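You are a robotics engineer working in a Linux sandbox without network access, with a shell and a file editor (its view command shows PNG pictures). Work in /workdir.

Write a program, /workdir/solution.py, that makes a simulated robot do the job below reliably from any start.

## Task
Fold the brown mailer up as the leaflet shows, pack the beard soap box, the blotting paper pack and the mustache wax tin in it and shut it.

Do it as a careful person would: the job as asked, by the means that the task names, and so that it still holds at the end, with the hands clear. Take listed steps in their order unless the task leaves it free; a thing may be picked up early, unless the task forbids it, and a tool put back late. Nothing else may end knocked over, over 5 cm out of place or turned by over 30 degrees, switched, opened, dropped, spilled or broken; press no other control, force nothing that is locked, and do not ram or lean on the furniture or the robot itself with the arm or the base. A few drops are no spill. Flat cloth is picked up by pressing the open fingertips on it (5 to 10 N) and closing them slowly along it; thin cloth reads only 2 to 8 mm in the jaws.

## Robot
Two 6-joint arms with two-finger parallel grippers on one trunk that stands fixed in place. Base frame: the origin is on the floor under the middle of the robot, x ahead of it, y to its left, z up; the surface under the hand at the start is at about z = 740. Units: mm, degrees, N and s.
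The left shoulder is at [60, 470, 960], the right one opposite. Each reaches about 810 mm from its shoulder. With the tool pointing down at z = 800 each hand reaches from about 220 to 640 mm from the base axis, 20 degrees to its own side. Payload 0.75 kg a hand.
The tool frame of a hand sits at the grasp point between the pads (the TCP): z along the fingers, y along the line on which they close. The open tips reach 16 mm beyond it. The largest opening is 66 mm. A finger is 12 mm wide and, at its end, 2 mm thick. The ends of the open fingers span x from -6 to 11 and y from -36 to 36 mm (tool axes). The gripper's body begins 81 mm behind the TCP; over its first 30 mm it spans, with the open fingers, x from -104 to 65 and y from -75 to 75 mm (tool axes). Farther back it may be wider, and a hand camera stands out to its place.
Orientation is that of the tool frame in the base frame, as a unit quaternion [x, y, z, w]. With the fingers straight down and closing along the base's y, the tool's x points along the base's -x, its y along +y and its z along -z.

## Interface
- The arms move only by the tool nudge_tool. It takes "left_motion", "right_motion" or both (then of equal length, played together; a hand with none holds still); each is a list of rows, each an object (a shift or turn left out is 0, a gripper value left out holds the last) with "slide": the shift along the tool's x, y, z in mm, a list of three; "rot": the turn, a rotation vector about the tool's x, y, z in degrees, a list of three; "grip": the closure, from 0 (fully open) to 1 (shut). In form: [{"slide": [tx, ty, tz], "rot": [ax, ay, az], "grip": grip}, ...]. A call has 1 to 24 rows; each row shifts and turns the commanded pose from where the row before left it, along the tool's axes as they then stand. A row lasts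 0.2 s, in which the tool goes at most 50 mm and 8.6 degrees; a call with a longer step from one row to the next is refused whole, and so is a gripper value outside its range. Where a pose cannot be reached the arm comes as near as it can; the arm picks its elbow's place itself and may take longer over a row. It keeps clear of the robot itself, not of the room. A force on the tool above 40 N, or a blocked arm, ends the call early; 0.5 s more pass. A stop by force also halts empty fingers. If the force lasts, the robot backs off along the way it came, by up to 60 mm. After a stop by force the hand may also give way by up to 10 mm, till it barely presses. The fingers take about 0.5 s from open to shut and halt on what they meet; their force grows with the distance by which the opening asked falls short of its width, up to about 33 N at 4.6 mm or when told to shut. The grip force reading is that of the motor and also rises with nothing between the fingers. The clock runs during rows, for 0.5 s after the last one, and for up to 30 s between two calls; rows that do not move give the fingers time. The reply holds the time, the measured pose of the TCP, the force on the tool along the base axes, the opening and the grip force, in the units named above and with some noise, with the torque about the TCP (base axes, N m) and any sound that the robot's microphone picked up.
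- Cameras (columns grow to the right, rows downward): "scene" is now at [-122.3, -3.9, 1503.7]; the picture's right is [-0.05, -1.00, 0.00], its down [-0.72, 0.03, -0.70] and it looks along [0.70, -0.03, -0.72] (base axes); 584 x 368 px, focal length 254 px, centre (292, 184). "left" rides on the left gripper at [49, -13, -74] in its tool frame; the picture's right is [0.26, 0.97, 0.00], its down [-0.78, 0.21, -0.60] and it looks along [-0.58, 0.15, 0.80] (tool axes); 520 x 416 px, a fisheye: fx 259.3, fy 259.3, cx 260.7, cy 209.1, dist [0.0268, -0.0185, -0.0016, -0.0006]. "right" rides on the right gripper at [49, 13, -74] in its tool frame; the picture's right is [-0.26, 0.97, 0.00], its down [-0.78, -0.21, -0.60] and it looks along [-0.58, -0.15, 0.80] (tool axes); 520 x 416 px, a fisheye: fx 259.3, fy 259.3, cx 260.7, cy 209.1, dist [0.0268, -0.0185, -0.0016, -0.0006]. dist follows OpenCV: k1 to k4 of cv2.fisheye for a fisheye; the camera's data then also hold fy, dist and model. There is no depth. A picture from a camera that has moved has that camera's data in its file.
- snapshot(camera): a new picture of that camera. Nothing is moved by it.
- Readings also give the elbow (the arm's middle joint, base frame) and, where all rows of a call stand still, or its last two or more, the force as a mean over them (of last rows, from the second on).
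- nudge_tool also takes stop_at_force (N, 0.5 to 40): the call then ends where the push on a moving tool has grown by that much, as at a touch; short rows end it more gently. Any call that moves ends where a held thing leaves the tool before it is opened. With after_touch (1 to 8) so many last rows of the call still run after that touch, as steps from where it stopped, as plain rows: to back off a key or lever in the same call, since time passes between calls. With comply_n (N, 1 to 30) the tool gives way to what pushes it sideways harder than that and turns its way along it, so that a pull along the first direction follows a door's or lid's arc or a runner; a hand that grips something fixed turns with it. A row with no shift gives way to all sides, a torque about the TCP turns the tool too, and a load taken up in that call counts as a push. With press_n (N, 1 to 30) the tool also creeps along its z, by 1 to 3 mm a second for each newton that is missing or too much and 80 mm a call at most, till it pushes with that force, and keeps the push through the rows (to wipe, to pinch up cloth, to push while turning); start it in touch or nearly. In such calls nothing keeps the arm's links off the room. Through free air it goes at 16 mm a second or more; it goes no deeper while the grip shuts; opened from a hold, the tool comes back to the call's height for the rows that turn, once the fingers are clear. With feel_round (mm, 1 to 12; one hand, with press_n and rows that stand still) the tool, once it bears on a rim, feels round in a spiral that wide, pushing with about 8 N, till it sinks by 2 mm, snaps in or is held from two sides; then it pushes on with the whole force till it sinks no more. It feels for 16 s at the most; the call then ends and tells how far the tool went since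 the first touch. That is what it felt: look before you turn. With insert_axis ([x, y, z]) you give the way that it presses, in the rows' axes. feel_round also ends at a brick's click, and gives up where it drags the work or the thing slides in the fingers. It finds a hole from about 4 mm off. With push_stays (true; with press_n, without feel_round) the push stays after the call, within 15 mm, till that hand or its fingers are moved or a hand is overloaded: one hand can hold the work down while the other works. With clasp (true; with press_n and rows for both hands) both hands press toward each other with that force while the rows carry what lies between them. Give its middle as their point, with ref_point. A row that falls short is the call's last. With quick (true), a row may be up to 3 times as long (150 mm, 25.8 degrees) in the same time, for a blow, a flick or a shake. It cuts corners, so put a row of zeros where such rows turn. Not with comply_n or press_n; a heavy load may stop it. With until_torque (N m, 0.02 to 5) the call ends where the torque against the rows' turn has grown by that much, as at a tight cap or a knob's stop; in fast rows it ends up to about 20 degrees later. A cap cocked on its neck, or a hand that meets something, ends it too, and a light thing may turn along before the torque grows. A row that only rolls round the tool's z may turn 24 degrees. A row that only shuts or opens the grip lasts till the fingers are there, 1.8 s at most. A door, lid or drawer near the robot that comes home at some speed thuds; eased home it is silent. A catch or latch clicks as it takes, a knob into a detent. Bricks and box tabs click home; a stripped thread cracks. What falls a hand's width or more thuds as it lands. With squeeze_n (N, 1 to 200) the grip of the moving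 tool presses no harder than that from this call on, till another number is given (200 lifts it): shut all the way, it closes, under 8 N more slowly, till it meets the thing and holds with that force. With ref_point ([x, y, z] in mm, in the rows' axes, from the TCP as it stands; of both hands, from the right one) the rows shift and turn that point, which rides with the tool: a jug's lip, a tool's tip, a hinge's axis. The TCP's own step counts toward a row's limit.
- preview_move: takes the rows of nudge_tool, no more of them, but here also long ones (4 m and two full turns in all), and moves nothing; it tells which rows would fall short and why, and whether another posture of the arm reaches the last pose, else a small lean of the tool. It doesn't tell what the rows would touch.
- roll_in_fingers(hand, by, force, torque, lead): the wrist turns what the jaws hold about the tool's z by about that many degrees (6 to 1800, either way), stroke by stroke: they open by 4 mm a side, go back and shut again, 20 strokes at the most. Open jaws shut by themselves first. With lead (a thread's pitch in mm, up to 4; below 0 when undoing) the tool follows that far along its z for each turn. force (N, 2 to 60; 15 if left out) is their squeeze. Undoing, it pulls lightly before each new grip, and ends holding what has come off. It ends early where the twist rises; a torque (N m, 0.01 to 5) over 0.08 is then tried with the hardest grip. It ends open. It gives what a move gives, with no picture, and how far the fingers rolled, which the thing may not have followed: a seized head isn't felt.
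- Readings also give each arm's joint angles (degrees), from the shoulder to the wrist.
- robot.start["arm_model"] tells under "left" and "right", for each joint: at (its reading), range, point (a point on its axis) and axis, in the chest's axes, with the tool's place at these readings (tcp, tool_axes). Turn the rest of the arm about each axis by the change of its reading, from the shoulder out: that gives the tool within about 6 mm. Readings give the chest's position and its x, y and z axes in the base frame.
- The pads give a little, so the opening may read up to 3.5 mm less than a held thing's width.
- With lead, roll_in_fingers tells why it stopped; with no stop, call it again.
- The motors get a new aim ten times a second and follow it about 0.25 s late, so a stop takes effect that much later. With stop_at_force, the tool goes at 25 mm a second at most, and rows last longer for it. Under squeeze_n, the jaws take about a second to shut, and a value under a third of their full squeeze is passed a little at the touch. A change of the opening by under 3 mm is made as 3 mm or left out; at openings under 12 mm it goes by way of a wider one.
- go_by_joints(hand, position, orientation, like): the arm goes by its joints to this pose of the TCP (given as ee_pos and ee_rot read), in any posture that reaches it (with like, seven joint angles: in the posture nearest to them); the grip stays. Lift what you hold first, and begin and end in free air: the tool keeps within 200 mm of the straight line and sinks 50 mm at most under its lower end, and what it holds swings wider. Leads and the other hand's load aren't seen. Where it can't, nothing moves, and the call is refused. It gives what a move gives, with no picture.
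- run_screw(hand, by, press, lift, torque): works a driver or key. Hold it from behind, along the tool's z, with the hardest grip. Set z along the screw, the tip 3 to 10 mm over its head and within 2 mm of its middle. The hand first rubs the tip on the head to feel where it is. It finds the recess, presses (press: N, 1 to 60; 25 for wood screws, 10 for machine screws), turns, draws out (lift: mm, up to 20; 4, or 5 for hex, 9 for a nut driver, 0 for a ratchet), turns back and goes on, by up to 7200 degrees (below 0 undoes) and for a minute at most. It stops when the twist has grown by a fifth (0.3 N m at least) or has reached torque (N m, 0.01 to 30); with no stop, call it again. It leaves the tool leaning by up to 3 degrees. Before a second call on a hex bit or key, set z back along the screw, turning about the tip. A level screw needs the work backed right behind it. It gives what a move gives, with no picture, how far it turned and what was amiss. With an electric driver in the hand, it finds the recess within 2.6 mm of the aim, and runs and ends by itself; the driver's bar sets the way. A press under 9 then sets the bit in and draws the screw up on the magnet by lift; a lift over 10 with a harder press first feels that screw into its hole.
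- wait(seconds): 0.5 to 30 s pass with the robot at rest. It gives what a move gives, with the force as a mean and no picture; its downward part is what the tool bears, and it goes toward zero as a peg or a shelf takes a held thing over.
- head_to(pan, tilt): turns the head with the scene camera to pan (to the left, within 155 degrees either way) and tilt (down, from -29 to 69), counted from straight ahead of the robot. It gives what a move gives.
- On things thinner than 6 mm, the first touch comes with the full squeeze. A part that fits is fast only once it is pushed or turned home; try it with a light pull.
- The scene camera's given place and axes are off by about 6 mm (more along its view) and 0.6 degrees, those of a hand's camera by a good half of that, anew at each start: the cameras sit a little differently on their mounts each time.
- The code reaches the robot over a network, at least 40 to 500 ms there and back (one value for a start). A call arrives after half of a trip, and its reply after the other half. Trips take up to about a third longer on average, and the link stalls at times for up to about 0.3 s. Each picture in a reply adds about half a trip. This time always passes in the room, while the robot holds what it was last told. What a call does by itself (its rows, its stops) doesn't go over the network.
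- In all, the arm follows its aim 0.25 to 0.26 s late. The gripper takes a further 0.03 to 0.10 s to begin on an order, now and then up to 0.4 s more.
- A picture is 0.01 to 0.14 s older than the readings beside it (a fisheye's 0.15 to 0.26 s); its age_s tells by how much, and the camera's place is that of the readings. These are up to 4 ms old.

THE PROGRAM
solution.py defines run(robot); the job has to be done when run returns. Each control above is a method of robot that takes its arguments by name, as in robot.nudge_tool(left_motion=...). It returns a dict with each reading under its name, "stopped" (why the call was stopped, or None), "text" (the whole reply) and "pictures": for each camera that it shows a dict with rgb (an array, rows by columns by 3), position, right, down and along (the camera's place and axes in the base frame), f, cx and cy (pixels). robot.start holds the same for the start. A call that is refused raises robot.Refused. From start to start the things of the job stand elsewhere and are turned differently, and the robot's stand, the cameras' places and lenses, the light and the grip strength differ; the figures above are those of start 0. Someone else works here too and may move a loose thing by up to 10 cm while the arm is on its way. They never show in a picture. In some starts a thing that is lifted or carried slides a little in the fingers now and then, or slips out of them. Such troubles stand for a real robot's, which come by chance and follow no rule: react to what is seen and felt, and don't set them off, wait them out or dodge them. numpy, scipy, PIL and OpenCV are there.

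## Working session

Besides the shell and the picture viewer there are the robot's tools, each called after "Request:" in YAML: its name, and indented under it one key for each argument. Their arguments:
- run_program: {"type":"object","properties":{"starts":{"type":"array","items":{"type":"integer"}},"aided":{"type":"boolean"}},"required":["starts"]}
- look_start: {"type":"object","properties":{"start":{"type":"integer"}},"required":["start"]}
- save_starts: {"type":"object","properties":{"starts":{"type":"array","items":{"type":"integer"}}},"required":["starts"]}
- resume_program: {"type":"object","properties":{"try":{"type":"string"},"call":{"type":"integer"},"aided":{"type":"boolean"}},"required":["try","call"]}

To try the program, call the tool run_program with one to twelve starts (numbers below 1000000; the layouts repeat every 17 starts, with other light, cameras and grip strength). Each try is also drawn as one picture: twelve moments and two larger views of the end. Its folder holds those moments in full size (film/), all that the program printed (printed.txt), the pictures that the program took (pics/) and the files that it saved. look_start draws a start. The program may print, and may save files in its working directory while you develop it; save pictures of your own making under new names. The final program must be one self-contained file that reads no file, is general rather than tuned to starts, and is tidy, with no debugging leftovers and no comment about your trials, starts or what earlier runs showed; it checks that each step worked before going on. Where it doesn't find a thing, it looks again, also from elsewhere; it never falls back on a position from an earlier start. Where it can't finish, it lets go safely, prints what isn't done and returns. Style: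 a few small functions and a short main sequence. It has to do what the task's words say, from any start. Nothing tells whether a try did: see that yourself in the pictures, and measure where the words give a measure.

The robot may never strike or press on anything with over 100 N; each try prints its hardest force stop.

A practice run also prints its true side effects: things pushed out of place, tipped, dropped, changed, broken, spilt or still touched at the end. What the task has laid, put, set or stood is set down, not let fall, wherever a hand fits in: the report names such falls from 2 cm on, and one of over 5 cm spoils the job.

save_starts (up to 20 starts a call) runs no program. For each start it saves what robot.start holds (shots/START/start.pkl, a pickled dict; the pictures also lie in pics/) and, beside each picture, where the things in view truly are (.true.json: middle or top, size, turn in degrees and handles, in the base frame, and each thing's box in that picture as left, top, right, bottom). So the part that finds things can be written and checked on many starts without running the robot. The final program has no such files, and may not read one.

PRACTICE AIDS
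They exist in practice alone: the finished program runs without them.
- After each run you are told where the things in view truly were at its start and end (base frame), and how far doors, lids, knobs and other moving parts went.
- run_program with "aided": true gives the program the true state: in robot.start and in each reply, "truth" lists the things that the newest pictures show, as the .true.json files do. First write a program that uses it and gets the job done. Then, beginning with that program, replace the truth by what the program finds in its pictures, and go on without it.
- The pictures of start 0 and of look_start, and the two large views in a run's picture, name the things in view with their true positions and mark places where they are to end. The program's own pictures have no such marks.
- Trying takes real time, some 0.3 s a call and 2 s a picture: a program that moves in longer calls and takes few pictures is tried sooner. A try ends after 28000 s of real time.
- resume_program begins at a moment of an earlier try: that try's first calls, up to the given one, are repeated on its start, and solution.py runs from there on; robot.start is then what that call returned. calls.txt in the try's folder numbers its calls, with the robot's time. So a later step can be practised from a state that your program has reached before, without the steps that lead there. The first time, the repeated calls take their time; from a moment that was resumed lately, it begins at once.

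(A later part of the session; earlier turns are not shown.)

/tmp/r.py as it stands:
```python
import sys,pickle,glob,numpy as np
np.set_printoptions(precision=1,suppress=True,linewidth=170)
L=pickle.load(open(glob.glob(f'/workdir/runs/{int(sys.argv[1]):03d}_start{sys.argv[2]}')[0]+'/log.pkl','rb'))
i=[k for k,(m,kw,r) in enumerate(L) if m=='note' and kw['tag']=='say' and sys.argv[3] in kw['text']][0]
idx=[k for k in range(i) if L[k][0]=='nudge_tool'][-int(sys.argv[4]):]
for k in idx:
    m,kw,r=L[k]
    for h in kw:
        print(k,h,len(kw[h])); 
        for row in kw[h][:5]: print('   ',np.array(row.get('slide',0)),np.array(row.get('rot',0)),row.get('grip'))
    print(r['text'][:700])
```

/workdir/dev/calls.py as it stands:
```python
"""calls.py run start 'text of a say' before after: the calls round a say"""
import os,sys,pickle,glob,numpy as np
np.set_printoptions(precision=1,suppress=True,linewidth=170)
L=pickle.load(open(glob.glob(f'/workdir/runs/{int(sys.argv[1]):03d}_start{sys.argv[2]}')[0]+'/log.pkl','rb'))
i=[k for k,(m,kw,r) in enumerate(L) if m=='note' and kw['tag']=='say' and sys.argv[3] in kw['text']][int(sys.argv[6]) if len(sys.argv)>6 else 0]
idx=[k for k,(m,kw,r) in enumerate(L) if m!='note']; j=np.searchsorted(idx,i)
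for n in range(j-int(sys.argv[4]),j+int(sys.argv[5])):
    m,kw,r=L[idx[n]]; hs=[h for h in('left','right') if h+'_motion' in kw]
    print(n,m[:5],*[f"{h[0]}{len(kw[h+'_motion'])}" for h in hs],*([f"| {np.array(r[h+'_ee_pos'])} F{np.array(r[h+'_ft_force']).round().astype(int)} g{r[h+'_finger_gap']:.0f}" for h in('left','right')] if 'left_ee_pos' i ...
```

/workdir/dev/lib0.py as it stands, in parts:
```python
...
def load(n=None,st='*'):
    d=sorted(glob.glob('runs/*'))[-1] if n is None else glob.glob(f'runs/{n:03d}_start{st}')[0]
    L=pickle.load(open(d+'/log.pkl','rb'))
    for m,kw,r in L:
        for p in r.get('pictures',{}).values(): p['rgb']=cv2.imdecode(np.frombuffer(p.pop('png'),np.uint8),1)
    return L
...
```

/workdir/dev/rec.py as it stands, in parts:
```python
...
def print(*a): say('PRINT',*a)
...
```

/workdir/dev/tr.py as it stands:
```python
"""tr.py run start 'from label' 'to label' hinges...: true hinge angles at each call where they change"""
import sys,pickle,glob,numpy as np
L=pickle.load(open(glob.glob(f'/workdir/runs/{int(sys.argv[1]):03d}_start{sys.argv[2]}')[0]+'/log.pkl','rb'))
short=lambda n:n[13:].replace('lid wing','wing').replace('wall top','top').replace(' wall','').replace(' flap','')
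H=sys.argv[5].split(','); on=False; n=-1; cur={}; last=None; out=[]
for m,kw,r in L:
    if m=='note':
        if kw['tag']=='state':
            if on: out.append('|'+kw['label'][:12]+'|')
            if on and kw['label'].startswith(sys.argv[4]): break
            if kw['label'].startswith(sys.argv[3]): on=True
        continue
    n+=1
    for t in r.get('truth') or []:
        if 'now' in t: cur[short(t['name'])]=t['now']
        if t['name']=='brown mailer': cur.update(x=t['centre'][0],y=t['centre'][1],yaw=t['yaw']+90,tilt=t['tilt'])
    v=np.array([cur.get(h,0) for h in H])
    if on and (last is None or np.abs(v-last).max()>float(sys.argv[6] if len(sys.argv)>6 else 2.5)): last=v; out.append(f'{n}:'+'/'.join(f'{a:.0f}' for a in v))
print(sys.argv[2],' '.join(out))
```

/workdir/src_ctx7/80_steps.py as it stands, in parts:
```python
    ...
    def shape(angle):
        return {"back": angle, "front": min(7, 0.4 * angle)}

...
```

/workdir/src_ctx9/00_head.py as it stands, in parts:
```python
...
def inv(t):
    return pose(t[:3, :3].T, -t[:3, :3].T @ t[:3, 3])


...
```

```bash
cd /workdir; W="back wall,lid,left lid wing" python3 dev/calls.py 51 43 'PRINT lift the lid' 7 2 | cut -c1-230;  W="back wall,lid,left lid wing" python3 dev/calls.py 51 31 'PRINT lift the lid' 5 2 | cut -c1-230; python3 /tmp/r.py 51 43 "PRINT lift the lid" 1 >/dev/null; python3 - <<'EOF'
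import pickle,glob
L=pickle.load(open('/workdir/runs/051_start43/log.pkl','rb'))
print(L[344][2]['text'][700:])
EOF
```

```text
167 nudge l1 | [462.5 109.3 758.8] F[ 4 -2  3] g66 | [267.1  12.6 759. ] F[ 2  4 19] g0   box [281.0, 9.0, 741.0] 0.0 t0 left lid wing 0.1 back wall 0.0 lid -0.0
168 nudge l1 r1 | [462.4 109.3 758.9] F[ 6 -2  4] g66 | [267.   12.6 759.1] F[ 1  4 15] g0   box [281.0, 9.0, 741.0] 0.0 t0 left lid wing 0.1 back wall 0.0 lid -0.0
169 nudge l3 r3 | [461.5 109.5 759.5] F[12  3  0] g66 | [266.9  12.7 759. ] F[-8 -6 25] g0   box [280.0, 9.0, 741.0] 0.0 t0 left lid wing -0.1 back wall 0.1 lid -0.1
170 nudge l1 | [460.9 109.9 759.4] F[15  1  6] g66 | [266.7  12.7 759. ] F[-6 -3 21] g0   box [280.0, 9.0, 741.0] 0.0 t0 left lid wing -0.1 back wall 0.2 lid -0.2
171 nudge l1 | [460.3 110.7 759.7] F[11  6  0] g66 | [266.4  12.9 759. ] F[-7 -5 24] g0   box [280.0, 9.0, 741.0] 1.0 t0 left lid wing 0.0 back wall 0.1 lid -0.2
172 nudge l1 | [460.3 110.7 759.7] F[12  4  4] g66 | [266.4  12.9 759. ] F[-6 -4 21] g0   box [280.0, 9.0, 741.0] 1.0 t0 left lid wing 0.0 back wall 0.1 lid -0.2
173 nudge l18 r18 | [458.6 110.9 760.5] F[0 1 0] g66 | [267.   13.6 760.7] F[ 0 -1  1] g0 stopped in row 3 (right hand):  box [277.0, 7.0, 742.0] 1.0 t0 left lid wing 0.3 back wall 0.0 lid -0.1
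174 nudge l1 | [459.9 110.5 760.1] F[ 0 -1  0] g66 | [266.9  13.6 760.7] F[-2 -2 -1] g0   box [277.0, 7.0, 742.0] 1.0 t0 left lid wing 0.3 back wall 0.0 lid -0.1
175 nudge l10 | [464.4 114.1 855.9] F[ 1 -1 -1] g66 | [266.9  13.6 760.6] F[0 0 0] g0   box [277.0, 7.0, 742.0] 1.0 t0 back wall 0.0 left lid wing 0.3 lid -0.1
214 nudge l4 r4 | [463.6 110.9 756.6] F[14  7  2] g66 | [265.7  15.3 756.3] F[-10  -4  19] g0   box [278.0, 14.0, 741.0] -1.0 t0 left lid wing -0.2 back wall 0.4 lid -0.6
215 nudge l1 | [463.6 111.  756.6] F[14  5  1] g66 | [265.7  15.3 756.3] F[-9 -4 20] g0   box [278.0, 14.0, 741.0] -1.0 t0 left lid wing -0.2 back wall 0.4 lid -0.6
216 nudge l1 | [463.6 111.  756.5] F[16  4  6] g66 | [265.7  15.3 756.3] F[-9 -5 19] g0   box [278.0, 14.0, 741.0] -1.0 t0 left lid wing -0.3 back wall 0.4 lid -0.6
217 nudge l1 | [463.6 111.  756.6] F[16  3  5] g66 | [265.7  15.3 756.3] F[-9 -5 21] g0   box [278.0, 14.0, 741.0] -1.0 t0 left lid wing -0.2 back wall 0.4 lid -0.6
218 nudge l17 r17 | [461.3 109.9 756.9] F[ 0 -1  0] g66 | [266.8  16.4 758.1] F[0 0 0] g0 stopped in row 3 (right hand):  box [275.0, 11.0, 742.0] 0.0 t0 left lid wing -0.0 back wall 0.1 lid -0.2
219 nudge l1 | [461.6 110.1 757. ] F[-1  0  0] g66 | [266.7  16.3 758.1] F[0 0 0] g0   box [275.0, 11.0, 742.0] 0.0 t0 left lid wing -0.0 back wall 0.1 lid -0.2
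220 nudge l10 | [469.8 113.1 852.5] F[ 1 -1 -2] g66 | [266.6  16.3 758. ] F[0 0 0] g0   box [275.0, 11.0, 742.0] 0.0 t0 back wall 0.1 left lid wing -0.0 lid -0.2
0.0, -50.0]
chest position: [0.3, 0.1, 959.9]
chest axes: [[1.0, 0.0, 0.0], [0.0, 1.0, 0.0], [0.0, 0.0, 1.0]]
head pan, tilt: [0.1, 54.9]
stops so far: 1, the hardest at 40 N
stopped in row 3 (right hand): the force on the tool passed its limit at 40 N (the readings are from after the stop); the commanded pose is now the measured one
```

```bash
cd /workdir; for s in 30 38 39 41 42 43 44 46 31 33; do echo "== $s: $(dev/ss 51 $s | grep -E 'slip|^\[[0-9]+\] T |PRINT' | awk '/ T /{if(n)print n, "->", $0; n=""; next}{n=n" "substr($0,index($0,$2),28)}' | tr '\n' ';' | cut -c1-420)"; done; dev/seg 51 33 'lift the lid' 'raise the front' 2>/dev/null| sed -n 3,14p
```

```text
== 30:  slip 0 -> [36] T lift the lid;
== 38:  slip 0 slip 3 -> [36] T lift the lid; PRINT fold the left wing: th -> [122] T fold the left wing; PRINT fold the right wing: t -> [125] T fold the right wing; PRINT shut the lid: a finger -> [128] T shut the lid;
== 39:  PRINT clear the bench: a mov -> [21] T clear the bench; slip 0 -> [48] T lift the lid;
== 41:  slip 0 -> [33] T lift the lid;
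== 42:  slip 0 slip 3 -> [38] T lift the lid;
== 43:  PRINT lift the lid: a move w -> [33] T lift the lid; PRINT lift the lid: a move w -> [39] T lift the lid;
== 44:  slip 0 -> [33] T lift the lid; PRINT pack the mustache wax  -> [98] T pack the mustache wax tin;
== 46:  slip 0 -> [38] T lift the lid; PRINT pack the mustache wax  -> [104] T pack the mustache wax tin; PRINT pack the mustache wax  -> [109] T pack the mustache wax tin; PRINT pack the mustache wax  -> [114] T pack the mustache wax tin; PRINT pack the mustache wax  -> [119] T pack the mustache wax tin; PRINT pack the mustache wax  -> [124] T pack the mustache wax tin; PRINT pack the mustache wax  -> [129] T pack the must
== 31:  PRINT clear the bench: the m -> [24] T clear the bench; slip 0 PRINT lift the lid: a move w -> [37] T lift the lid; slip 0 -> [43] T lift the lid; PRINT raise the front wall:  -> [52] T raise the front wall;
== 33: 
[36] T bring the blank to 362
[38] shares 0.83 0.87 err [ 0.5 -0.7 -0.1]
[39] 0 30 0 | want [-87  26   3] off [-0.5  1.4 -0.5] gap 66 F [-4  5  2] [ 0  0 23]
[39] 0 30 0 | want [-87  26   3] off [-0.3  1.1 -0.5] gap 66 F [-6  6  6] [ 4  2 21]
[39] 0 30 0 | want [-87  26   3] off [-0.1  0.2 -0.3] gap 66 F [-14   4   9] [ 8  4 22]
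[39] 24 30 0 | want [-80  26  30] off [-1.1  0.3 -1.6] gap 66 F [-11   2  -2] [ 7  4 21]
[39] 9 30 0 | want [-92  26  11] off [-0.2  2.7 -2. ] gap 66 F [-1  0  1] [ 1  1 22]
[39] 9 30 0 | want [-87  26   3] off [-3.1 -0.9 -0.5] gap 66 F [-2  3  2] [ 0  0 22]
[39] 9 30 0 | want [-87  26   3] off [-0.8 -0.6 -0.4] gap 66 F [-4  1  5] [ 2  0 19]
[39] 10 30 0 | want [-87  26   3] off [ 2.6 -0.2  0.3] gap 66 F [-12   2   4] [ 6  2 19]
[39] 47 30 0 | want [-68  26  37] off [2.4 0.2 0.8] gap 66 F [-5 -1 -1] [ 2  2 20]
[39] 141 30 -10 | want [19 42 33] off [-2.6 -4.   4.2] gap 66 F [-8  2 11] [ 2  0 22]
```

```bash
cd /workdir; for s in 43 44 41 39; do echo "== $s"; dev/seg 51 $s 'fold the right wing' 'shut the lid' 2>/dev/null| cut -c1-150; done; python3 dev/sum.py 51 43 | tail -4
```

```text
== 43
[133] T fold the right wing
[135] shares 0.88 0.96 err [ 1.1 -1.8 -0.9]
[135] 89 2 62 94 95 90 | want [ 58  30 198] off [-1.5  0.   0.2] gap 66 F [-1  0  0] [ 0  2 16]
[135] 90 4 81 94 95 90 | want [ 50  30 182] off [-1.1  1.5 -1.7] gap 66 F [ 3 -3  2] [ 1  1 16]
[135] 90 6 108 94 95 90 | want [ 49  30 167] off [-2.4  0.9 -4.9] gap 66 F [0 1 5] [ 0  1 16]
[135] 90 8 118 94 95 90 | want [ 35  30 153] off [-0.9  1.   1.3] gap 40 F [ 1 -2  3] [ 0  2 17]
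[135] 91 16 119 94 95 90 | want [ 18  30 143] off [-6.2 -0.1 -3.2] gap 41 F [ 2 -2  0] [-1  2 15]
[135] - 28 116 94 95 90 | want [  1  30 128] off [-3.3 -0.2  2.6] gap 41 F [ 2 -3  6] [ 0  3 14]
[135] - 44 114 94 95 90 | want [-11  30 109] off [-4.3 -0.   2.6] gap 45 F [ 0 -1  6] [ 1  2 14]
[135] - 53 116 94 95 90 | want [-16  30  96] off [-3.   0.1  3.1] gap 47 F [ 0 -1  5] [ 1  2 14]
[135] - 69 114 94 95 90 | want [-18  30  87] off [-4.6  0.2 -4.8] gap 51 F [-3  0  8] [ 2  4 13]
[135] - 78 104 94 95 90 | want [-21  30  78] off [-4.3  0.4 -4.7] gap 55 F [-2 -1  8] [ 1  1 13]
[135] - 78 99 94 95 90 | want [-29  30  78] off [ 1.7  0.7 -1.5] gap 66 F [0 0 4] [ 0  2 14]
[135] - 78 99 94 95 90 | want [-31  30  72] off [3.2 0.5 4.5] gap 66 F [-2  4 17] [ 2  3 12]
[135] - 79 99 94 95 90 | want [-32  30  65] off [ 4.4  0.1 10.4] gap 65 F [-5  9 30] [ 1  4 12]
[135] - 79 98 94 96 90 | want [-32  30  64] off [ 4.7  0.5 11.1] gap 65 F [-5  7 31] [ 1  3 13]
[138] shares 0.89 0.9 0.92 err [ 0.5 -2.1 -0.4] right top 95(90) right inner 85(90) tuck 100(89)
[138] T shut the lid
== 44
[127] T fold the right wing
[129] shares 0.83 0.9 err [ 3.9 -0.9 -0.5]
[129] 90 4 59 95 96 90 | want [ 58  30 198] off [-1.3  0.8 -0.3] gap 66 F [0 0 1] [-1  0 15]
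[129] 90 7 76 95 96 90 | want [ 50  30 182] off [-1.7  1.6 -0.6] gap 66 F [ 4 -3  1] [ 0 -1 14]
[129] 90 8 102 95 96 90 | want [ 49  30 167] off [-2.7  1.1 -1.3] gap 66 F [0 0 4] [-2  0 14]
[129] 89 11 120 95 96 90 | want [ 35  30 153] off [-0.9  1.1  1.9] gap 40 F [ 1 -1  4] [-1  0 14]
[129] 91 16 117 95 96 90 | want [ 18  30 143] off [-5.8 -0.1 -0.5] gap 40 F [ 3 -2  3] [-2 -1 16]
[129] - 30 116 95 96 90 | want [  1  30 128] off [-4.2  0.2  2.3] gap 40 F [ 3 -2  5] [-2 -1 16]
[129] - 45 114 95 96 90 | want [-11  30 109] off [-5.   0.4  2.2] gap 44 F [ 0 -2  5] [-3 -1 15]
[129] - 54 117 95 96 90 | want [-16  30  96] off [-3.2  1.5  2.3] gap 46 F [ 2 -3  3] [-1 -1 14]
[129] - 68 114 95 96 90 | want [-18  30  87] off [-4.7  2.2 -3.7] gap 50 F [-2  0  8] [ 0  0 15]
[129] - 78 103 95 96 90 | want [-21  30  78] off [-4.8  2.1 -4.3] gap 54 F [-3  0  9] [ 2  0 15]
[129] - 78 99 95 95 90 | want [-29  30  78] off [ 1.5  2.3 -1.7] gap 66 F [1 0 6] [-2 -2 14]
[129] - 78 99 95 96 90 | want [-31  30  72] off [3.  1.8 4.6] gap 66 F [-1  4 17] [-1 -2 14]
[129] - 79 99 95 96 90 | want [-32  30  65] off [ 4.5  1.3 10.7] gap 65 F [-6 10 28] [-2  0 16]
[129] - 79 98 95 96 90 | want [-32  30  64] off [ 4.6  1.6 10.9] gap 66 F [-3  6 32] [ 0  0 14]
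[132] shares 0.92 0.93 0.92 err [ 3.6 -0.3 -0.6] tuck 99(91)
[132] T shut the lid
== 41
[121] T fold the right wing
[123] shares 0.84 0.93 err [ 0.7 -1.2  0. ]
[123] 90 3 60 95 95 90 | want [ 58  30 198] off [0.5 0.5 0. ] gap 66 F [ 1 -1  2] [ 0  1 16]
[123] 90 5 76 95 95 90 | want [ 50  30 182] off [-1.3  1.1  0.4] gap 66 F [ 3 -3  1] [ 0  2 15]
[123] 90 6 101 95 95 90 | want [ 49  30 167] off [-2.5  1.  -1.8] gap 66 F [0 0 5] [ 0  1 15]
[123] 89 9 115 95 95 90 | want [ 35  30 153] off [-2.3  0.8  2.7] gap 40 F [ 1 -1  3] [ 0  1 14]
[123] 91 15 115 95 95 90 | want [ 18  30 143] off [-4.7  0.3  1.3] gap 41 F [ 3 -2  4] [-2  0 15]
[123] - 28 114 95 95 90 | want [  1  30 128] off [-2.5  0.1  4.1] gap 41 F [ 2 -2  5] [-3 -1 16]
[123] - 44 113 95 95 90 | want [-11  30 109] off [-3.9 -0.9  3. ] gap 45 F [ 0 -2  7] [-1  1 14]
[123] - 53 114 95 95 90 | want [-16  30  96] off [-3.6 -0.5  3.6] gap 46 F [-1 -2  6] [ 0  0 16]
[123] - 68 114 95 95 90 | want [-18  30  87] off [-3.3  0.3 -3.1] gap 50 F [-4  0  8] [ 1  0 16]
[123] - 78 102 95 95 90 | want [-21  30  78] off [-3.6  0.4 -4.3] gap 54 F [-2 -1  6] [ 1  2 16]
[123] - 81 98 95 95 90 | want [-29  30  78] off [ 0.8  3.6 -3.7] gap 66 F [-1  1  3] [ 0  1 15]
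[123] - 89 91 95 95 89 | want [-31  30  72] off [ 0.7  4.5 -4.5] gap 66 F [ 1 -2  4] [ 1  1 14]
[123] - 91 88 95 95 89 | want [-32  30  65] off [ 0.7  4.7 -0.9] gap 66 F [ 0  1 14] [ 2  2 13]
[123] - 91 88 95 95 89 | want [-32  30  64] off [ 1.1  4.6 -0.2] gap 66 F [-2  5 22] [ 2  2 13]
[126] shares 0.87 0.92 0.91 err [ 0.9 -0.7 -0. ] right inner 85(90)
[126] T shut the lid
== 39
[137] T fold the right wing
[139] shares 0.85 0.9 err [ 2.4 -2.6  0.1]
[139] 89 -0 64 93 92 90 | want [ 58  30 198] off [-2.6  0.3  0.6] gap 66 F [0 0 1] [ 0  0 15]
[139] 90 2 83 93 92 90 | want [ 50  30 182] off [-2.4  0.5 -1.3] gap 66 F [ 3 -4  2] [ 0  1 15]
[139] 90 4 103 93 92 90 | want [ 49  30 167] off [-3.3  0.6 -2.1] gap 66 F [ 0 -1  3] [ 0  1 15]
[139] 90 6 116 93 92 90 | want [ 35  30 153] off [-2.9  0.7  1. ] gap 39 F [ 1 -2  2] [ 0  0 15]
[139] 91 14 116 93 92 90 | want [ 18  30 143] off [-2.5  0.2  1.6] gap 40 F [ 4 -1  5] [-2  0 16]
[139] - 30 113 93 92 90 | want [  1  30 128] off [-3.9 -0.7  3.2] gap 40 F [2 0 6] [-1 -2 16]
[139] - 46 110 93 92 90 | want [-11  30 109] off [-6.1 -1.4  2.5] gap 44 F [ 0 -2  6] [-1 -1 16]
[139] - 54 112 93 92 90 | want [-16  30  96] off [-3.7 -1.   3.4] gap 46 F [ 0 -3  3] [ 1  1 14]
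[139] - 70 109 93 92 90 | want [-18  30  87] off [-5.1 -0.3 -2.6] gap 48 F [-4 -2  8] [ 1  0 15]
[139] - 78 99 93 92 90 | want [-21  30  78] off [-4.6  0.2 -3. ] gap 53 F [-2 -3  5] [ 0  0 15]
[139] - 82 97 93 92 90 | want [-29  30  78] off [ 2.2  4.5 -4.5] gap 66 F [0 2 3] [ 0  1 14]
[139] - 89 90 93 92 89 | want [-31  30  72] off [ 2.5  4.3 -4.9] gap 66 F [ 2 -2  6] [ 2  0 16]
[139] - 92 88 93 92 89 | want [-32  30  65] off [ 3.7  4.7 -0.8] gap 66 F [-3  4 18] [ 2  2 15]
[139] - 92 88 93 92 89 | want [-32  30  64] off [ 3.6  5.  -0.2] gap 66 F [-2  3 26] [ 1  2 15]
[142] shares 0.93 0.92 0.92 err [ 2.2 -2.1  0.1]
[142] T shut the lid
43 (L9): cal | clear | bring:  (281,9,0) | **PRINT lift the lid: a move was stopped: stopped in row 3 (right hand): the force on the tool passed its limit at 40 N (the readings are from after the** | lift | **PRINT lift the lid: a move was stopped: stopped in row 3 (right hand): the force on the tool passed its limit at 40 N (the readings are from after the** | lift | lift: B33 lid4 | bring: B30 (364,8,1) | raise: F93 Lfe-36 Rfe-36 | raise: F84 B91 Lbe-22 Rbe-22 | fold: F90 B79 Rfe99 Rbe90 | fold: Lfe93 Lbe90 | raise: Lo49 Lt8 Li10 | squared: B86 | rolled: Lo90 Lt99 Li51 | roll: Lt82 Li97 Lfe90 c2 | seat: Lt89 Li90 | raise: B88 Ro48 Ri14 | squared | rolled: Ro90 Rt99 Ri51 Rfe94 | roll: Rt81 Ri98 Rfe90 c2 | seat: Rt88 Ri91 | pack:  (4,44,12) | pack:  (2,-50,11) | pack:  (6,-3,11) | fold: tuck62 Rt94 Ri86 | fold: Lw94 | fold: Rw95 | shut: lid77 tuck100 | **ERR ['main:1833', 'job:1711', 'shut:1696', 'achieve:1656'] Unfinished('could not shut the lid')**
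```

```bash
cd /workdir; python3 - <<'EOF'
import pickle,glob,numpy as np
np.set_printoptions(precision=1,suppress=True,linewidth=170)
for d in sorted(glob.glob('runs/049*')+glob.glob('runs/05[01]*')):
    L=pickle.load(open(d+'/log.pkl','rb'))
    st=[kw for m,kw,r in L if m=='note' and kw['tag']=='state']
    s=[k for k in st if k['label'].startswith('fold the right wing')]
    if not s: continue
    s=s[-1]; B=np.linalg.inv(s['box']); out=[]
    for n,t in s['things'].items():
        p=B[:3,:3]@np.array(t['centre'])+B[:3,3]; yaw=(t['yaw']+np.degrees(np.arctan2(B[1,0],B[0,0]))+90)%180-90
        L_,W_={'b':(66,42) if n[1]=='e' else (62,38),'m':(41,41)}[n[0]]
        ext=abs(p[1])+(20.5 if n[0]=='m' else abs(L_/2*np.sin(np.radians(yaw)))+abs(W_/2*np.cos(np.radians(yaw))))
        out.append(f'{n[:5]} {p.round()} yaw {yaw:.0f} ext {ext:.0f}')
    print(d[5:],*out,'| wings',round(s['angles']['left wing']),round(s['angles']['right wing']),'lid end',round(st[-1]['angles']['lid']))
EOF
```

```text
049_start19 beard [ 4. 54. 12.] yaw 0 ext 75 blott [ 7. -1. 11.] yaw 0 ext 20 musta [  4. -55.  11.] yaw 89 ext 76 | wings 92 93 lid end 91
049_start23 beard [ 3. 50. 12.] yaw 1 ext 72 blott [ 2. -2. 11.] yaw 0 ext 21 musta [  5. -55.  11.] yaw 30 ext 75 | wings 92 94 lid end 91
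049_start37 beard [-1. 55. 12.] yaw -1 ext 77 blott [ 0. -1. 11.] yaw 0 ext 20 musta [  3. -53.  11.] yaw -26 ext 73 | wings 93 93 lid end 91
050_start35 beard [-2. 52. 12.] yaw 1 ext 74 blott [ 3. -3. 11.] yaw 0 ext 22 musta [  6. -56.  11.] yaw -79 ext 77 | wings 90 94 lid end 91
050_start43 beard [-2. 56. 12.] yaw 0 ext 77 blott [ 1.  0. 11.] yaw 0 ext 19 musta [  7. -53.  11.] yaw 60 ext 73 | wings 88 92 lid end 92
050_start45 beard [ 4. 52. 12.] yaw 0 ext 73 blott [ 2. -2. 11.] yaw -1 ext 22 musta [  3. -53.  11.] yaw -12 ext 74 | wings 92 95 lid end 91
051_start31 beard [ 3. 50. 12.] yaw 2 ext 72 blott [ 4. -1. 11.] yaw 0 ext 20 musta [  0. -53.  11.] yaw -31 ext 74 | wings 95 93 lid end 91
051_start33 beard [ 5. 52. 12.] yaw 0 ext 73 blott [ 2.  1. 11.] yaw 0 ext 20 musta [ -1. -52.  11.] yaw 8 ext 72 | wings 93 92 lid end 91
051_start38 beard [ 0. 52. 11.] yaw 1 ext 74 blott [-2. -2. 10.] yaw 0 ext 21 musta [  1. -54.  10.] yaw -20 ext 74 | wings -1 -1 lid end 40
051_start39 beard [-1. 49. 12.] yaw 3 ext 72 blott [ 3. -4. 11.] yaw 0 ext 23 musta [  7. -54.  11.] yaw 81 ext 74 | wings 93 92 lid end 91
051_start41 beard [ 6. 52. 12.] yaw -3 ext 75 blott [ 3. -1. 11.] yaw 0 ext 20 musta [  3. -53.  11.] yaw 5 ext 74 | wings 95 95 lid end 91
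051_start43 beard [ 4. 51. 12.] yaw 0 ext 72 blott [ 6. -4. 11.] yaw 0 ext 23 musta [  3. -56.  11.] yaw 59 ext 76 | wings 94 95 lid end 77
051_start44 beard [ 5. 52. 12.] yaw 0 ext 73 blott [ 1. -3. 11.] yaw 0 ext 22 musta [  2. -58.  11.] yaw -48 ext 78 | wings 95 96 lid end 79
```

```bash
cd /workdir; ls runs/051_start43/pics | tail -4; python3 - <<'EOF'
import glob,cv2,numpy as np
ims=[]
for s in (43,44):
    fs=sorted(glob.glob(f'/workdir/runs/051_start{s}/pics/*.png'))[-3:]
    row=[]
    for f in fs:
        im=cv2.imread(f); h,w=im.shape[:2]
        if 'scene' in f: im=im[100:220,230:380]
        else: im=im[60:300,110:410]
        row.append(cv2.resize(im,(500,400),interpolation=cv2.INTER_CUBIC))
    ims.append(np.hstack(row))
cv2.imwrite('/tmp/a.png',np.vstack(ims))
EOF
```

```text
978_left.json
978_left.png
988_left.json
988_left.png
```

View /tmp/a.png

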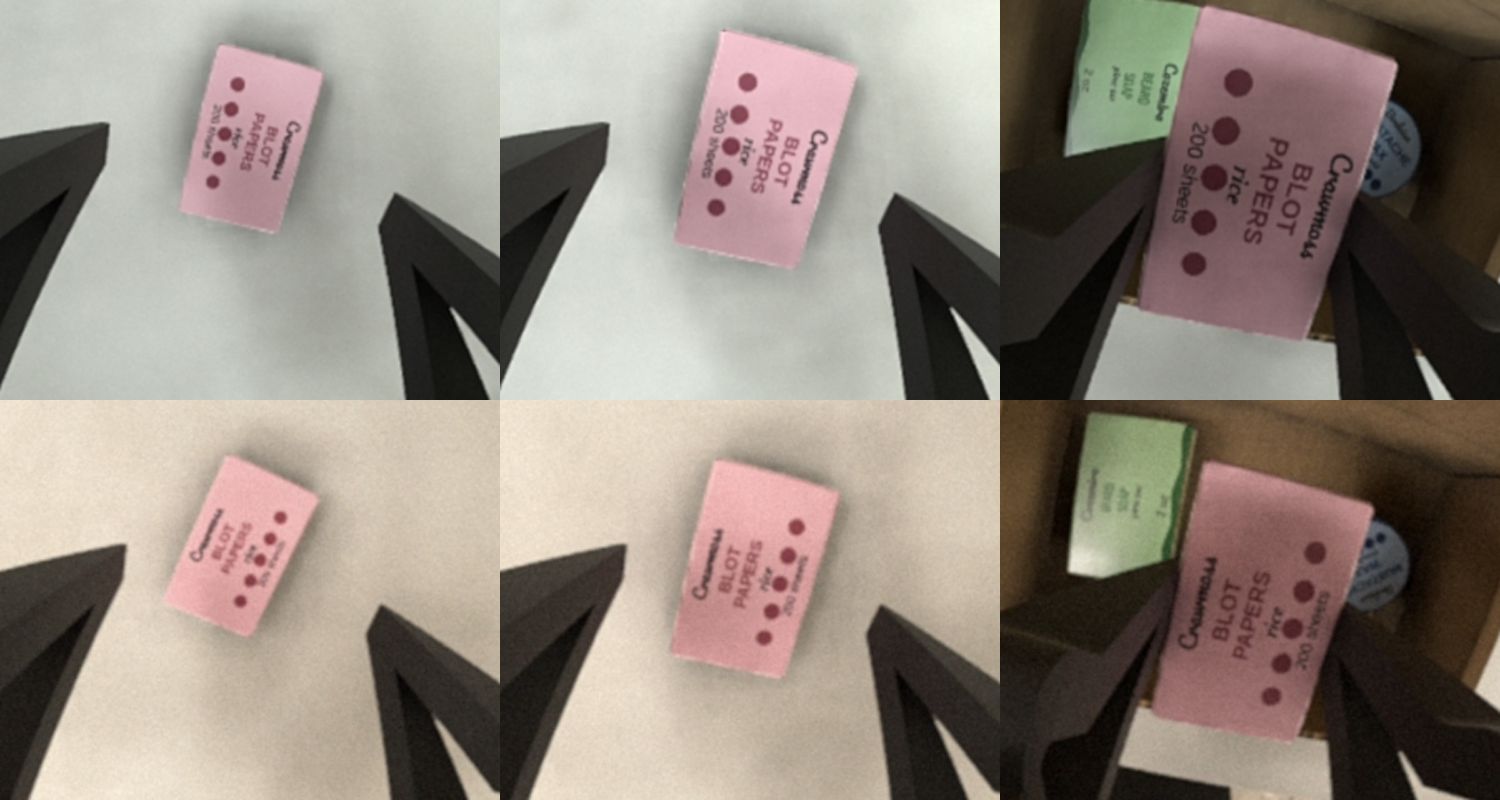

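```bash
cd /workdir; python3 - <<'EOF'
import pickle,glob,numpy as np
np.set_printoptions(precision=0,suppress=True,linewidth=170)
for d in sorted(glob.glob('runs/04[5-9]*')+glob.glob('runs/05[01]*')):
    try: L=pickle.load(open(d+'/log.pkl','rb'))
    except: continue
    out=[]; T={}; hist={}
    for m,kw,r in L:
        if m=='note':
            if kw['tag']=='state' and kw['label'].startswith('pack the'):
                n=kw['label'][9:]; t=kw.get('things',{}).get(n)
                if t: B=np.linalg.inv(kw['box']); out.append(f"{n[:2]}{(B[:3,:3]@np.array(t['centre'])+B[:3,3])[:2]}")
            if kw['tag']=='say' and 'PRINT' in kw['text'] and ('pack' in kw['text'] or 'clear' in kw['text']) and 'no hand' not in kw['text']: out.append('!!'+kw['text'][6:100].replace('a move was stopped: ',''))
    if out: print(d[5:],*out[:7])
EOF
```

```text
049_start19 be[ 4. 50.] mu[  3. -49.] bl[ 7. -1.]
049_start23 !!clear the bench: the beard soap box is not where it was !!pack the beard soap box: stopped in row 10 (left hand): the held thing lef be[ 33. 330.] be[ 3. 49.] mu[  3. -47.] bl[ 2. -2.]
049_start37 !!clear the bench: the mustache wax tin is not where it was be[-2. 49.] mu[  2. -54.] bl[ 1. -1.]
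050_start35 be[-2. 48.] mu[  6. -49.] mu[  6. -49.] bl[ 4. -2.]
050_start39 be[ 5. 47.] !!pack the mustache wax tin: stopped in row 13 (right hand): the held thing  mu[  -3. -142.] mu[  -3. -142.] mu[  -3. -142.] mu[  -3. -142.]
050_start42 !!clear the bench: the blotting paper pack is not where it was be[ 9. 51.] mu[  4. -46.] bl[306. 327.] bl[306. 327.] bl[306. 327.] bl[306. 327.]
050_start43 be[-2. 50.] mu[  6. -46.] bl[1. 0.]
050_start45 be[ 6. 47.] mu[  4. -46.] bl[ 3. -1.]
051_start31 !!clear the bench: the mustache wax tin is not in the fingers be[ 4. 50.] mu[  1. -47.] bl[ 5. -1.]
051_start33 be[ 4. 47.] mu[ -1. -52.] bl[2. 1.]
051_start38 be[ 1. 46.] mu[  3. -47.] bl[-0. -2.]
051_start39 !!clear the bench: stopped in row 4 (right hand): the held thing left the to be[-1. 49.] mu[  6. -46.] bl[ 3. -3.]
051_start41 be[ 6. 47.] mu[  4. -47.] bl[ 3. -0.]
051_start43 be[ 4. 44.] mu[  2. -50.] bl[ 6. -3.]
051_start44 be[ 4. 48.] !!pack the mustache wax tin: stopped in row 4 (right hand): the held thing l mu[  64. -373.] mu[  1. -52.] bl[ 2. -3.]
051_start46 be[-0. 50.] !!pack the mustache wax tin: stopped in row 12 (right hand): the held thing  mu[  20. -134.] mu[  20. -134.] mu[  20. -134.] mu[  20. -134.] mu[  20. -134.]
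```

```bash
cd /workdir; python3 dev/sum.py 51 38 | cut -c1-900; dev/seg 51 38 'pack the blotting' 'fold the tuck' 2>/dev/null| cut -c1-150; W="back wall,lid,tuck flap" python3 dev/calls.py 51 38 'T fold the tuck' 20 0 | cut -c1-200
```

```text
38 (L4): cal | clear | bring:  (297,14,-8) | bring:  (283,4,-1) | lift: B29 lid13 Lw4 | bring:  (363,8,0) | raise: F93 Lfe-37 Rfe-37 | raise: F83 B92 lid10 Lbe-20 Rbe-20 | fold: F90 B80 Rfe95 Rbe90 | fold: Lfe93 Lbe88 | raise: Lo48 Lt9 Li10 | squared: B86 | rolled: Lo90 Lt99 Li53 | roll: lid6 Lt81 Li98 Lfe90 Lw1 c2 | seat: Lt92 Li88 | raise: B88 Ro48 Ri12 | squared | rolled: Ro90 Rt99 Ri48 | roll: Rt81 Ri98 Rfe90 c2 | seat: Rt91 Ri88 | pack:  (1,46,12) | pack:  (3,-47,11) | pack:  (-0,-2,11) | fold | fold: lid22 Rt94 Ri85 | **PRINT fold the left wing: the front wall is not between the fingers** | fold: lid37 Lt95 | **PRINT fold the right wing: the front wall is not between the fingers** | fold: lid40 | **PRINT shut the lid: a fingertip met nothing where it should have** | shut | **ERR ['main:1833', 'job:1711', 'shut:1696', 'achieve:1656'] Unfinished('could not shut the lid')**
[109] T pack the blotting paper pack
[109] packed blott [-0.1 -6.1  1.4] [ 2.3 -0.3  1.4]
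[111] shares 0.88 0.79 err [ 1.2 -1.6  0.4]
[111] - 8 1 | want [ 37  52 161] off [-27.5 -16.4 -16.8] gap 4 F [-1  1  2] [ 1  1 14]
[111] 89 8 1 | want [ 35  52 180] off [-26.3 -14.4 -12.8] gap 4 F [ 0  0 -2] [ 1  1 14]
[114] shares 0.78 0.77 0.78 err [ 0.9 -1.4  0.9] tuck 1(12)
[114] T fold the tuck flap
993 nudge l1 | [399.1  65.6 919.7] F[0 0 1] g4 | [342.2 -83.9 803.4] F[ 2  0 15] g0   box [403.0, 0.0, 741.0] -11.0 t0 tuck flap 0.8 lid 8.5 back wall 89.3
994 nudge l24 r24 | [368.2  55.8 883.6] F[-1  1  2] g4 | [342.1 -83.9 803.3] F[ 1  1 14] g0   box [403.0, 0.0, 741.0] -11.0 t0 lid 8.5 tuck flap 0.8
995 wait | [368.5  55.3 883.9] F[-1  1  2] g4 | [342.1 -83.9 803.3] F[ 1  1 15] g0   box [403.0, 0.0, 741.0] -11.0 t0 lid 8.5 tuck flap 0.8
996 nudge l10 r10 | [370.   58.3 910.8] F[ 0  0 -2] g4 | [342.1 -83.9 803.3] F[ 1  1 14] g0   box [403.0, 0.0, 741.0] -11.0 t0 tuck flap 0.8 lid 8.5 back wall 89.4
997 nudge l1 | [369.6  58.2 910.3] F[ 0  0 -2] g30 | [342.1 -83.9 803.3] F[ 0  1 14] g0   box [403.0, 0.0, 741.0] -11.0 t0 tuck flap 0.8 lid 8.5 back wall 89.4
998 nudge l1 | [369.7  58.1 910.6] F[-1  0 -2] g30 | [342.1 -83.9 803.3] F[ 0  1 14] g0   box [403.0, 0.0, 741.0] -11.0 t0 tuck flap 0.8 lid 8.5 back wall 89.4
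999 nudge l4 | [369.5 112.4 940.5] F[ 1 -1 -2] g30 | [342.1 -83.9 803.3] F[ 0  0 15] g0   box [403.0, 0.0, 741.0] -11.0 t0 lid 8.5 back wall 89.4 tuck flap 0.8
1000 nudge l17 | [324.5 121.9 993.6] F[ 0 -1 -2] g66 | [342.1 -84.  803.3] F[ 1  1 15] g0   box [403.0, 0.0, 741.0] -11.0 t0 lid 8.5 back wall 89.5 tuck flap 0.8
1001 nudge l17 | [343.9 231.5 983.5] F[ 0  0 -2] g66 | [342.  -84.  803.3] F[ 2  0 14] g0   box [403.0, 0.0, 741.0] -11.0 t0 lid 8.5 back wall 89.5 tuck flap 0.8
1002 go_by | [344.4 231.8 983.8] F[-2  2  0] g66 | [342.  -84.  803.3] F[ 1  0 14] g0   box [403.0, 0.0, 741.0] -11.0 t0 lid 8.5 back wall 89.5 tuck flap 0.8
1003 nudge r4 | [344.4 231.8 983.8] F[-2  0  0] g66 | [342.5 -83.2 803.6] F[-1 -1  0] g0   box [403.0, 0.0, 741.0] -11.0 t0 lid 8.5 back wall 89.5 tuck flap 0.8
1004 nudge r3 | [344.7 231.8 983.8] F[-2  1  0] g66 | [343.  -82.6 816.6] F[ 1  0 -2] g0   box [403.0, 0.0, 741.0] -11.0 t0 lid 8.5 back wall 89.5 tuck flap 0.8
1005 nudge r4 | [344.7 231.8 983.9] F[-1  1  1] g66 | [ 345.1 -114.2  864.9] F[ 3  1 -2] g0   box [403.0, 0.0, 741.0] -11.0 t0 lid 8.5 tuck flap 0.8 back wall 89.5
1006 nudge r23 | [344.8 231.7 983.9] F[-1  1  1] g66 | [ 346.1 -136.3  908.4] F[ 1  0 -2] g66   box [403.0, 0.0, 741.0] -11.0 t0 tuck flap 0.8 lid 8.5 back wall 89.5
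1007 nudge r23 | [344.9 231.6 983.8] F[-1  0  1] g66 | [ 345.1 -170.2  944.6] F[ 0 -1 -2] g66   box [403.0, 0.0, 741.0] -11.0 t0 tuck flap 0.8 lid 8.5 back wall 89.5
1008 nudge r22 | [344.9 231.5 983.7] F[-1  0  0] g66 | [ 346.3 -209.4  978.1] F[ 0  0 -2] g66   box [403.0, 0.0, 741.0] -11.0 t0 tuck flap 0.8 lid 8.5
1009 go_by | [344.9 231.5 983.7] F[-1  1  1] g66 | [ 346.  -208.9  978.3] F[-1  0 -1] g66   box [403.0, 0.0, 741.0] -11.0 t0 tuck flap 0.8 lid 8.5
1010 snaps   box [403.0, 0.0, 741.0] -11.0 t0 tuck flap 0.8 lid 8.5
1011 snaps   box [403.0, 0.0, 741.0] -11.0 t0 tuck flap 0.8 lid 8.5
1012 snaps   box [403.0, 0.0, 741.0] -11.0 t0 tuck flap 0.8 lid 8.5
```

```bash
cd /workdir; W="back wall,lid,tuck flap" python3 dev/calls.py 51 38 'T fold the tuck' 30 -19 | cut -c1-200; for s in 41 43 44 39 33 31; do dev/seg 51 $s 'pack the blotting' 'fold the tuck' 2>/dev/null| grep want | cut -c1-150; done; python3 dev/tr.py 51 38 'pack the blot' 'shut' 'back,lid,tuck,x,y,yaw' 6 | cut -c1-900
```

```text
983 nudge r2 | [344.3 231.6 983.7] F[0 0 0] g66 | [340.3 -81.7 804.2] F[ 0  2 14] g0   box [379.0, 14.0, 742.0] 4.0 t0 lid 5.6 back wall 89.4 tuck flap -0.3
984 nudge r1 | [344.3 231.6 983.7] F[-1  0  0] g66 | [340.3 -81.6 804.2] F[ 0  2 14] g0   box [379.0, 14.0, 742.0] 4.0 t0 lid 5.6 back wall 89.4 tuck flap -0.3
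985 snaps   box [379.0, 14.0, 742.0] 4.0 t0 lid 5.6 back wall 89.4 tuck flap -0.3
986 snaps   box [379.0, 14.0, 741.0] 4.0 t0 lid 5.6 back wall 89.4 tuck flap -0.3
987 nudge l22 | [376.2 175.2 975. ] F[-2  1  0] g30 | [340.3 -81.5 804. ] F[ 0  1 14] g0   box [379.0, 14.0, 741.0] 4.0 t0 lid 5.6 back wall 89.4 tuck flap -0.3
988 nudge l22 | [424.4 133.8 963.8] F[-2  1  0] g30 | [340.3 -81.4 803.9] F[ 0  1 14] g0   box [379.0, 14.0, 741.0] 4.0 t0 tuck flap -0.3 lid 5.6 back wall 89.5
989 nudge l5 | [435.2  90.  944.5] F[-2  8  7] g30 | [341.9 -83.1 803.4] F[-1  0 14] g0   box [400.0, 2.0, 741.0] -9.0 t0 tuck flap 0.7 lid 15.2 back wall 89.5
990 nudge l2 | [435.5  89.5 944. ] F[ 1  9 14] g30 | [342.  -83.3 803.4] F[ 0  0 14] g0   box [400.0, 2.0, 741.0] -9.0 t0 tuck flap 1.4 lid 15.8 back wall 89.1
991 nudge l2 | [432.3  88.6 941.2] F[-2 12 16] g30 | [342.4 -84.1 803.2] F[-1 -2 15] g0   box [402.0, 0.0, 741.0] -11.0 t0 tuck flap 4.7 lid 19.2 back wall 88.2
992 nudge l2 | [399.7  65.6 920. ] F[0 0 0] g30 | [342.2 -83.9 803.4] F[ 1  1 14] g0   box [403.0, 0.0, 741.0] -11.0 t0 tuck flap 0.8 lid 8.5 back wall 89.2
993 nudge l1 | [399.1  65.6 919.7] F[0 0 1] g4 | [342.2 -83.9 803.4] F[ 2  0 15] g0   box [403.0, 0.0, 741.0] -11.0 t0 tuck flap 0.8 lid 8.5 back wall 89.3
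[108] 89 6 110 | want [ 37  52 161] off [-1.  -2.   3.7] gap 4 F [-3  2  7] [ 0  1 17]
[108] 89 5 61 | want [ 35  52 180] off [ 0.  -0.9  1.4] gap 4 F [ 0  0 -2] [ 0  1 16]
[120] 89 3 113 | want [ 37  52 161] off [ 0.7 -0.6  3.6] gap 4 F [-1  1  6] [ 1  2 16]
[120] 89 4 65 | want [ 35  52 180] off [ 1.9 -1.2  0.4] gap 3 F [ 1 -1 -2] [ 1  2 16]
[114] 89 7 109 | want [ 37  52 161] off [ 0.9 -1.5  4.1] gap 4 F [-2  3  7] [-2  0 15]
[114] 90 6 60 | want [ 35  52 180] off [1.2 0.3 0.3] gap 3 F [ 0  1 -3] [-1 -1 16]
[124] 90 4 111 | want [ 37  52 161] off [3.  0.1 4.3] gap 5 F [-2  2  6] [ 0  1 15]
[124] 90 3 65 | want [ 35  52 180] off [ 1.6 -1.7  1.7] gap 4 F [ 0  0 -2] [ 0  0 16]
[108] - 2 115 | want [ 37  52 161] off [ 1.4 -1.   3.4] gap 4 F [-3  2  6] [ 3  4 17]
[108] 90 2 66 | want [ 35  52 180] off [ 1.6 -0.9  0.8] gap 4 F [ 0 -1 -2] [ 2  4 17]
[125] - 4 114 | want [ 37  52 161] off [ 2.  -1.2  3.1] gap 4 F [-4  3  8] [ 0 -1 16]
[125] 89 4 64 | want [ 35  52 180] off [ 0.1 -0.8 -0.7] gap 3 F [ 0  0 -2] [ 0 -1 16]
38 971:89/6/-0/379/14/4 989:90/15/1/400/2/-9 992:89/8/1/403/0/-11 |fold the tuc| 1040:88/42/1/418/-12/-21 1042:91/30/1/415/-9/-19 1045:91/22/1/416/-11/-20 |fold the tuc| 1059:91/37/2/422/-13/-18 1060:91/67/7/507/-5/-1 1064:91/37/1/508/-5/0 |fold the lef| 1074:90/68/6/595/-19/0 1076:90/69/6/604/-12/-1 1080:91/40/1/604/-12/-1 |fold the rig| |shut the lid|
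```

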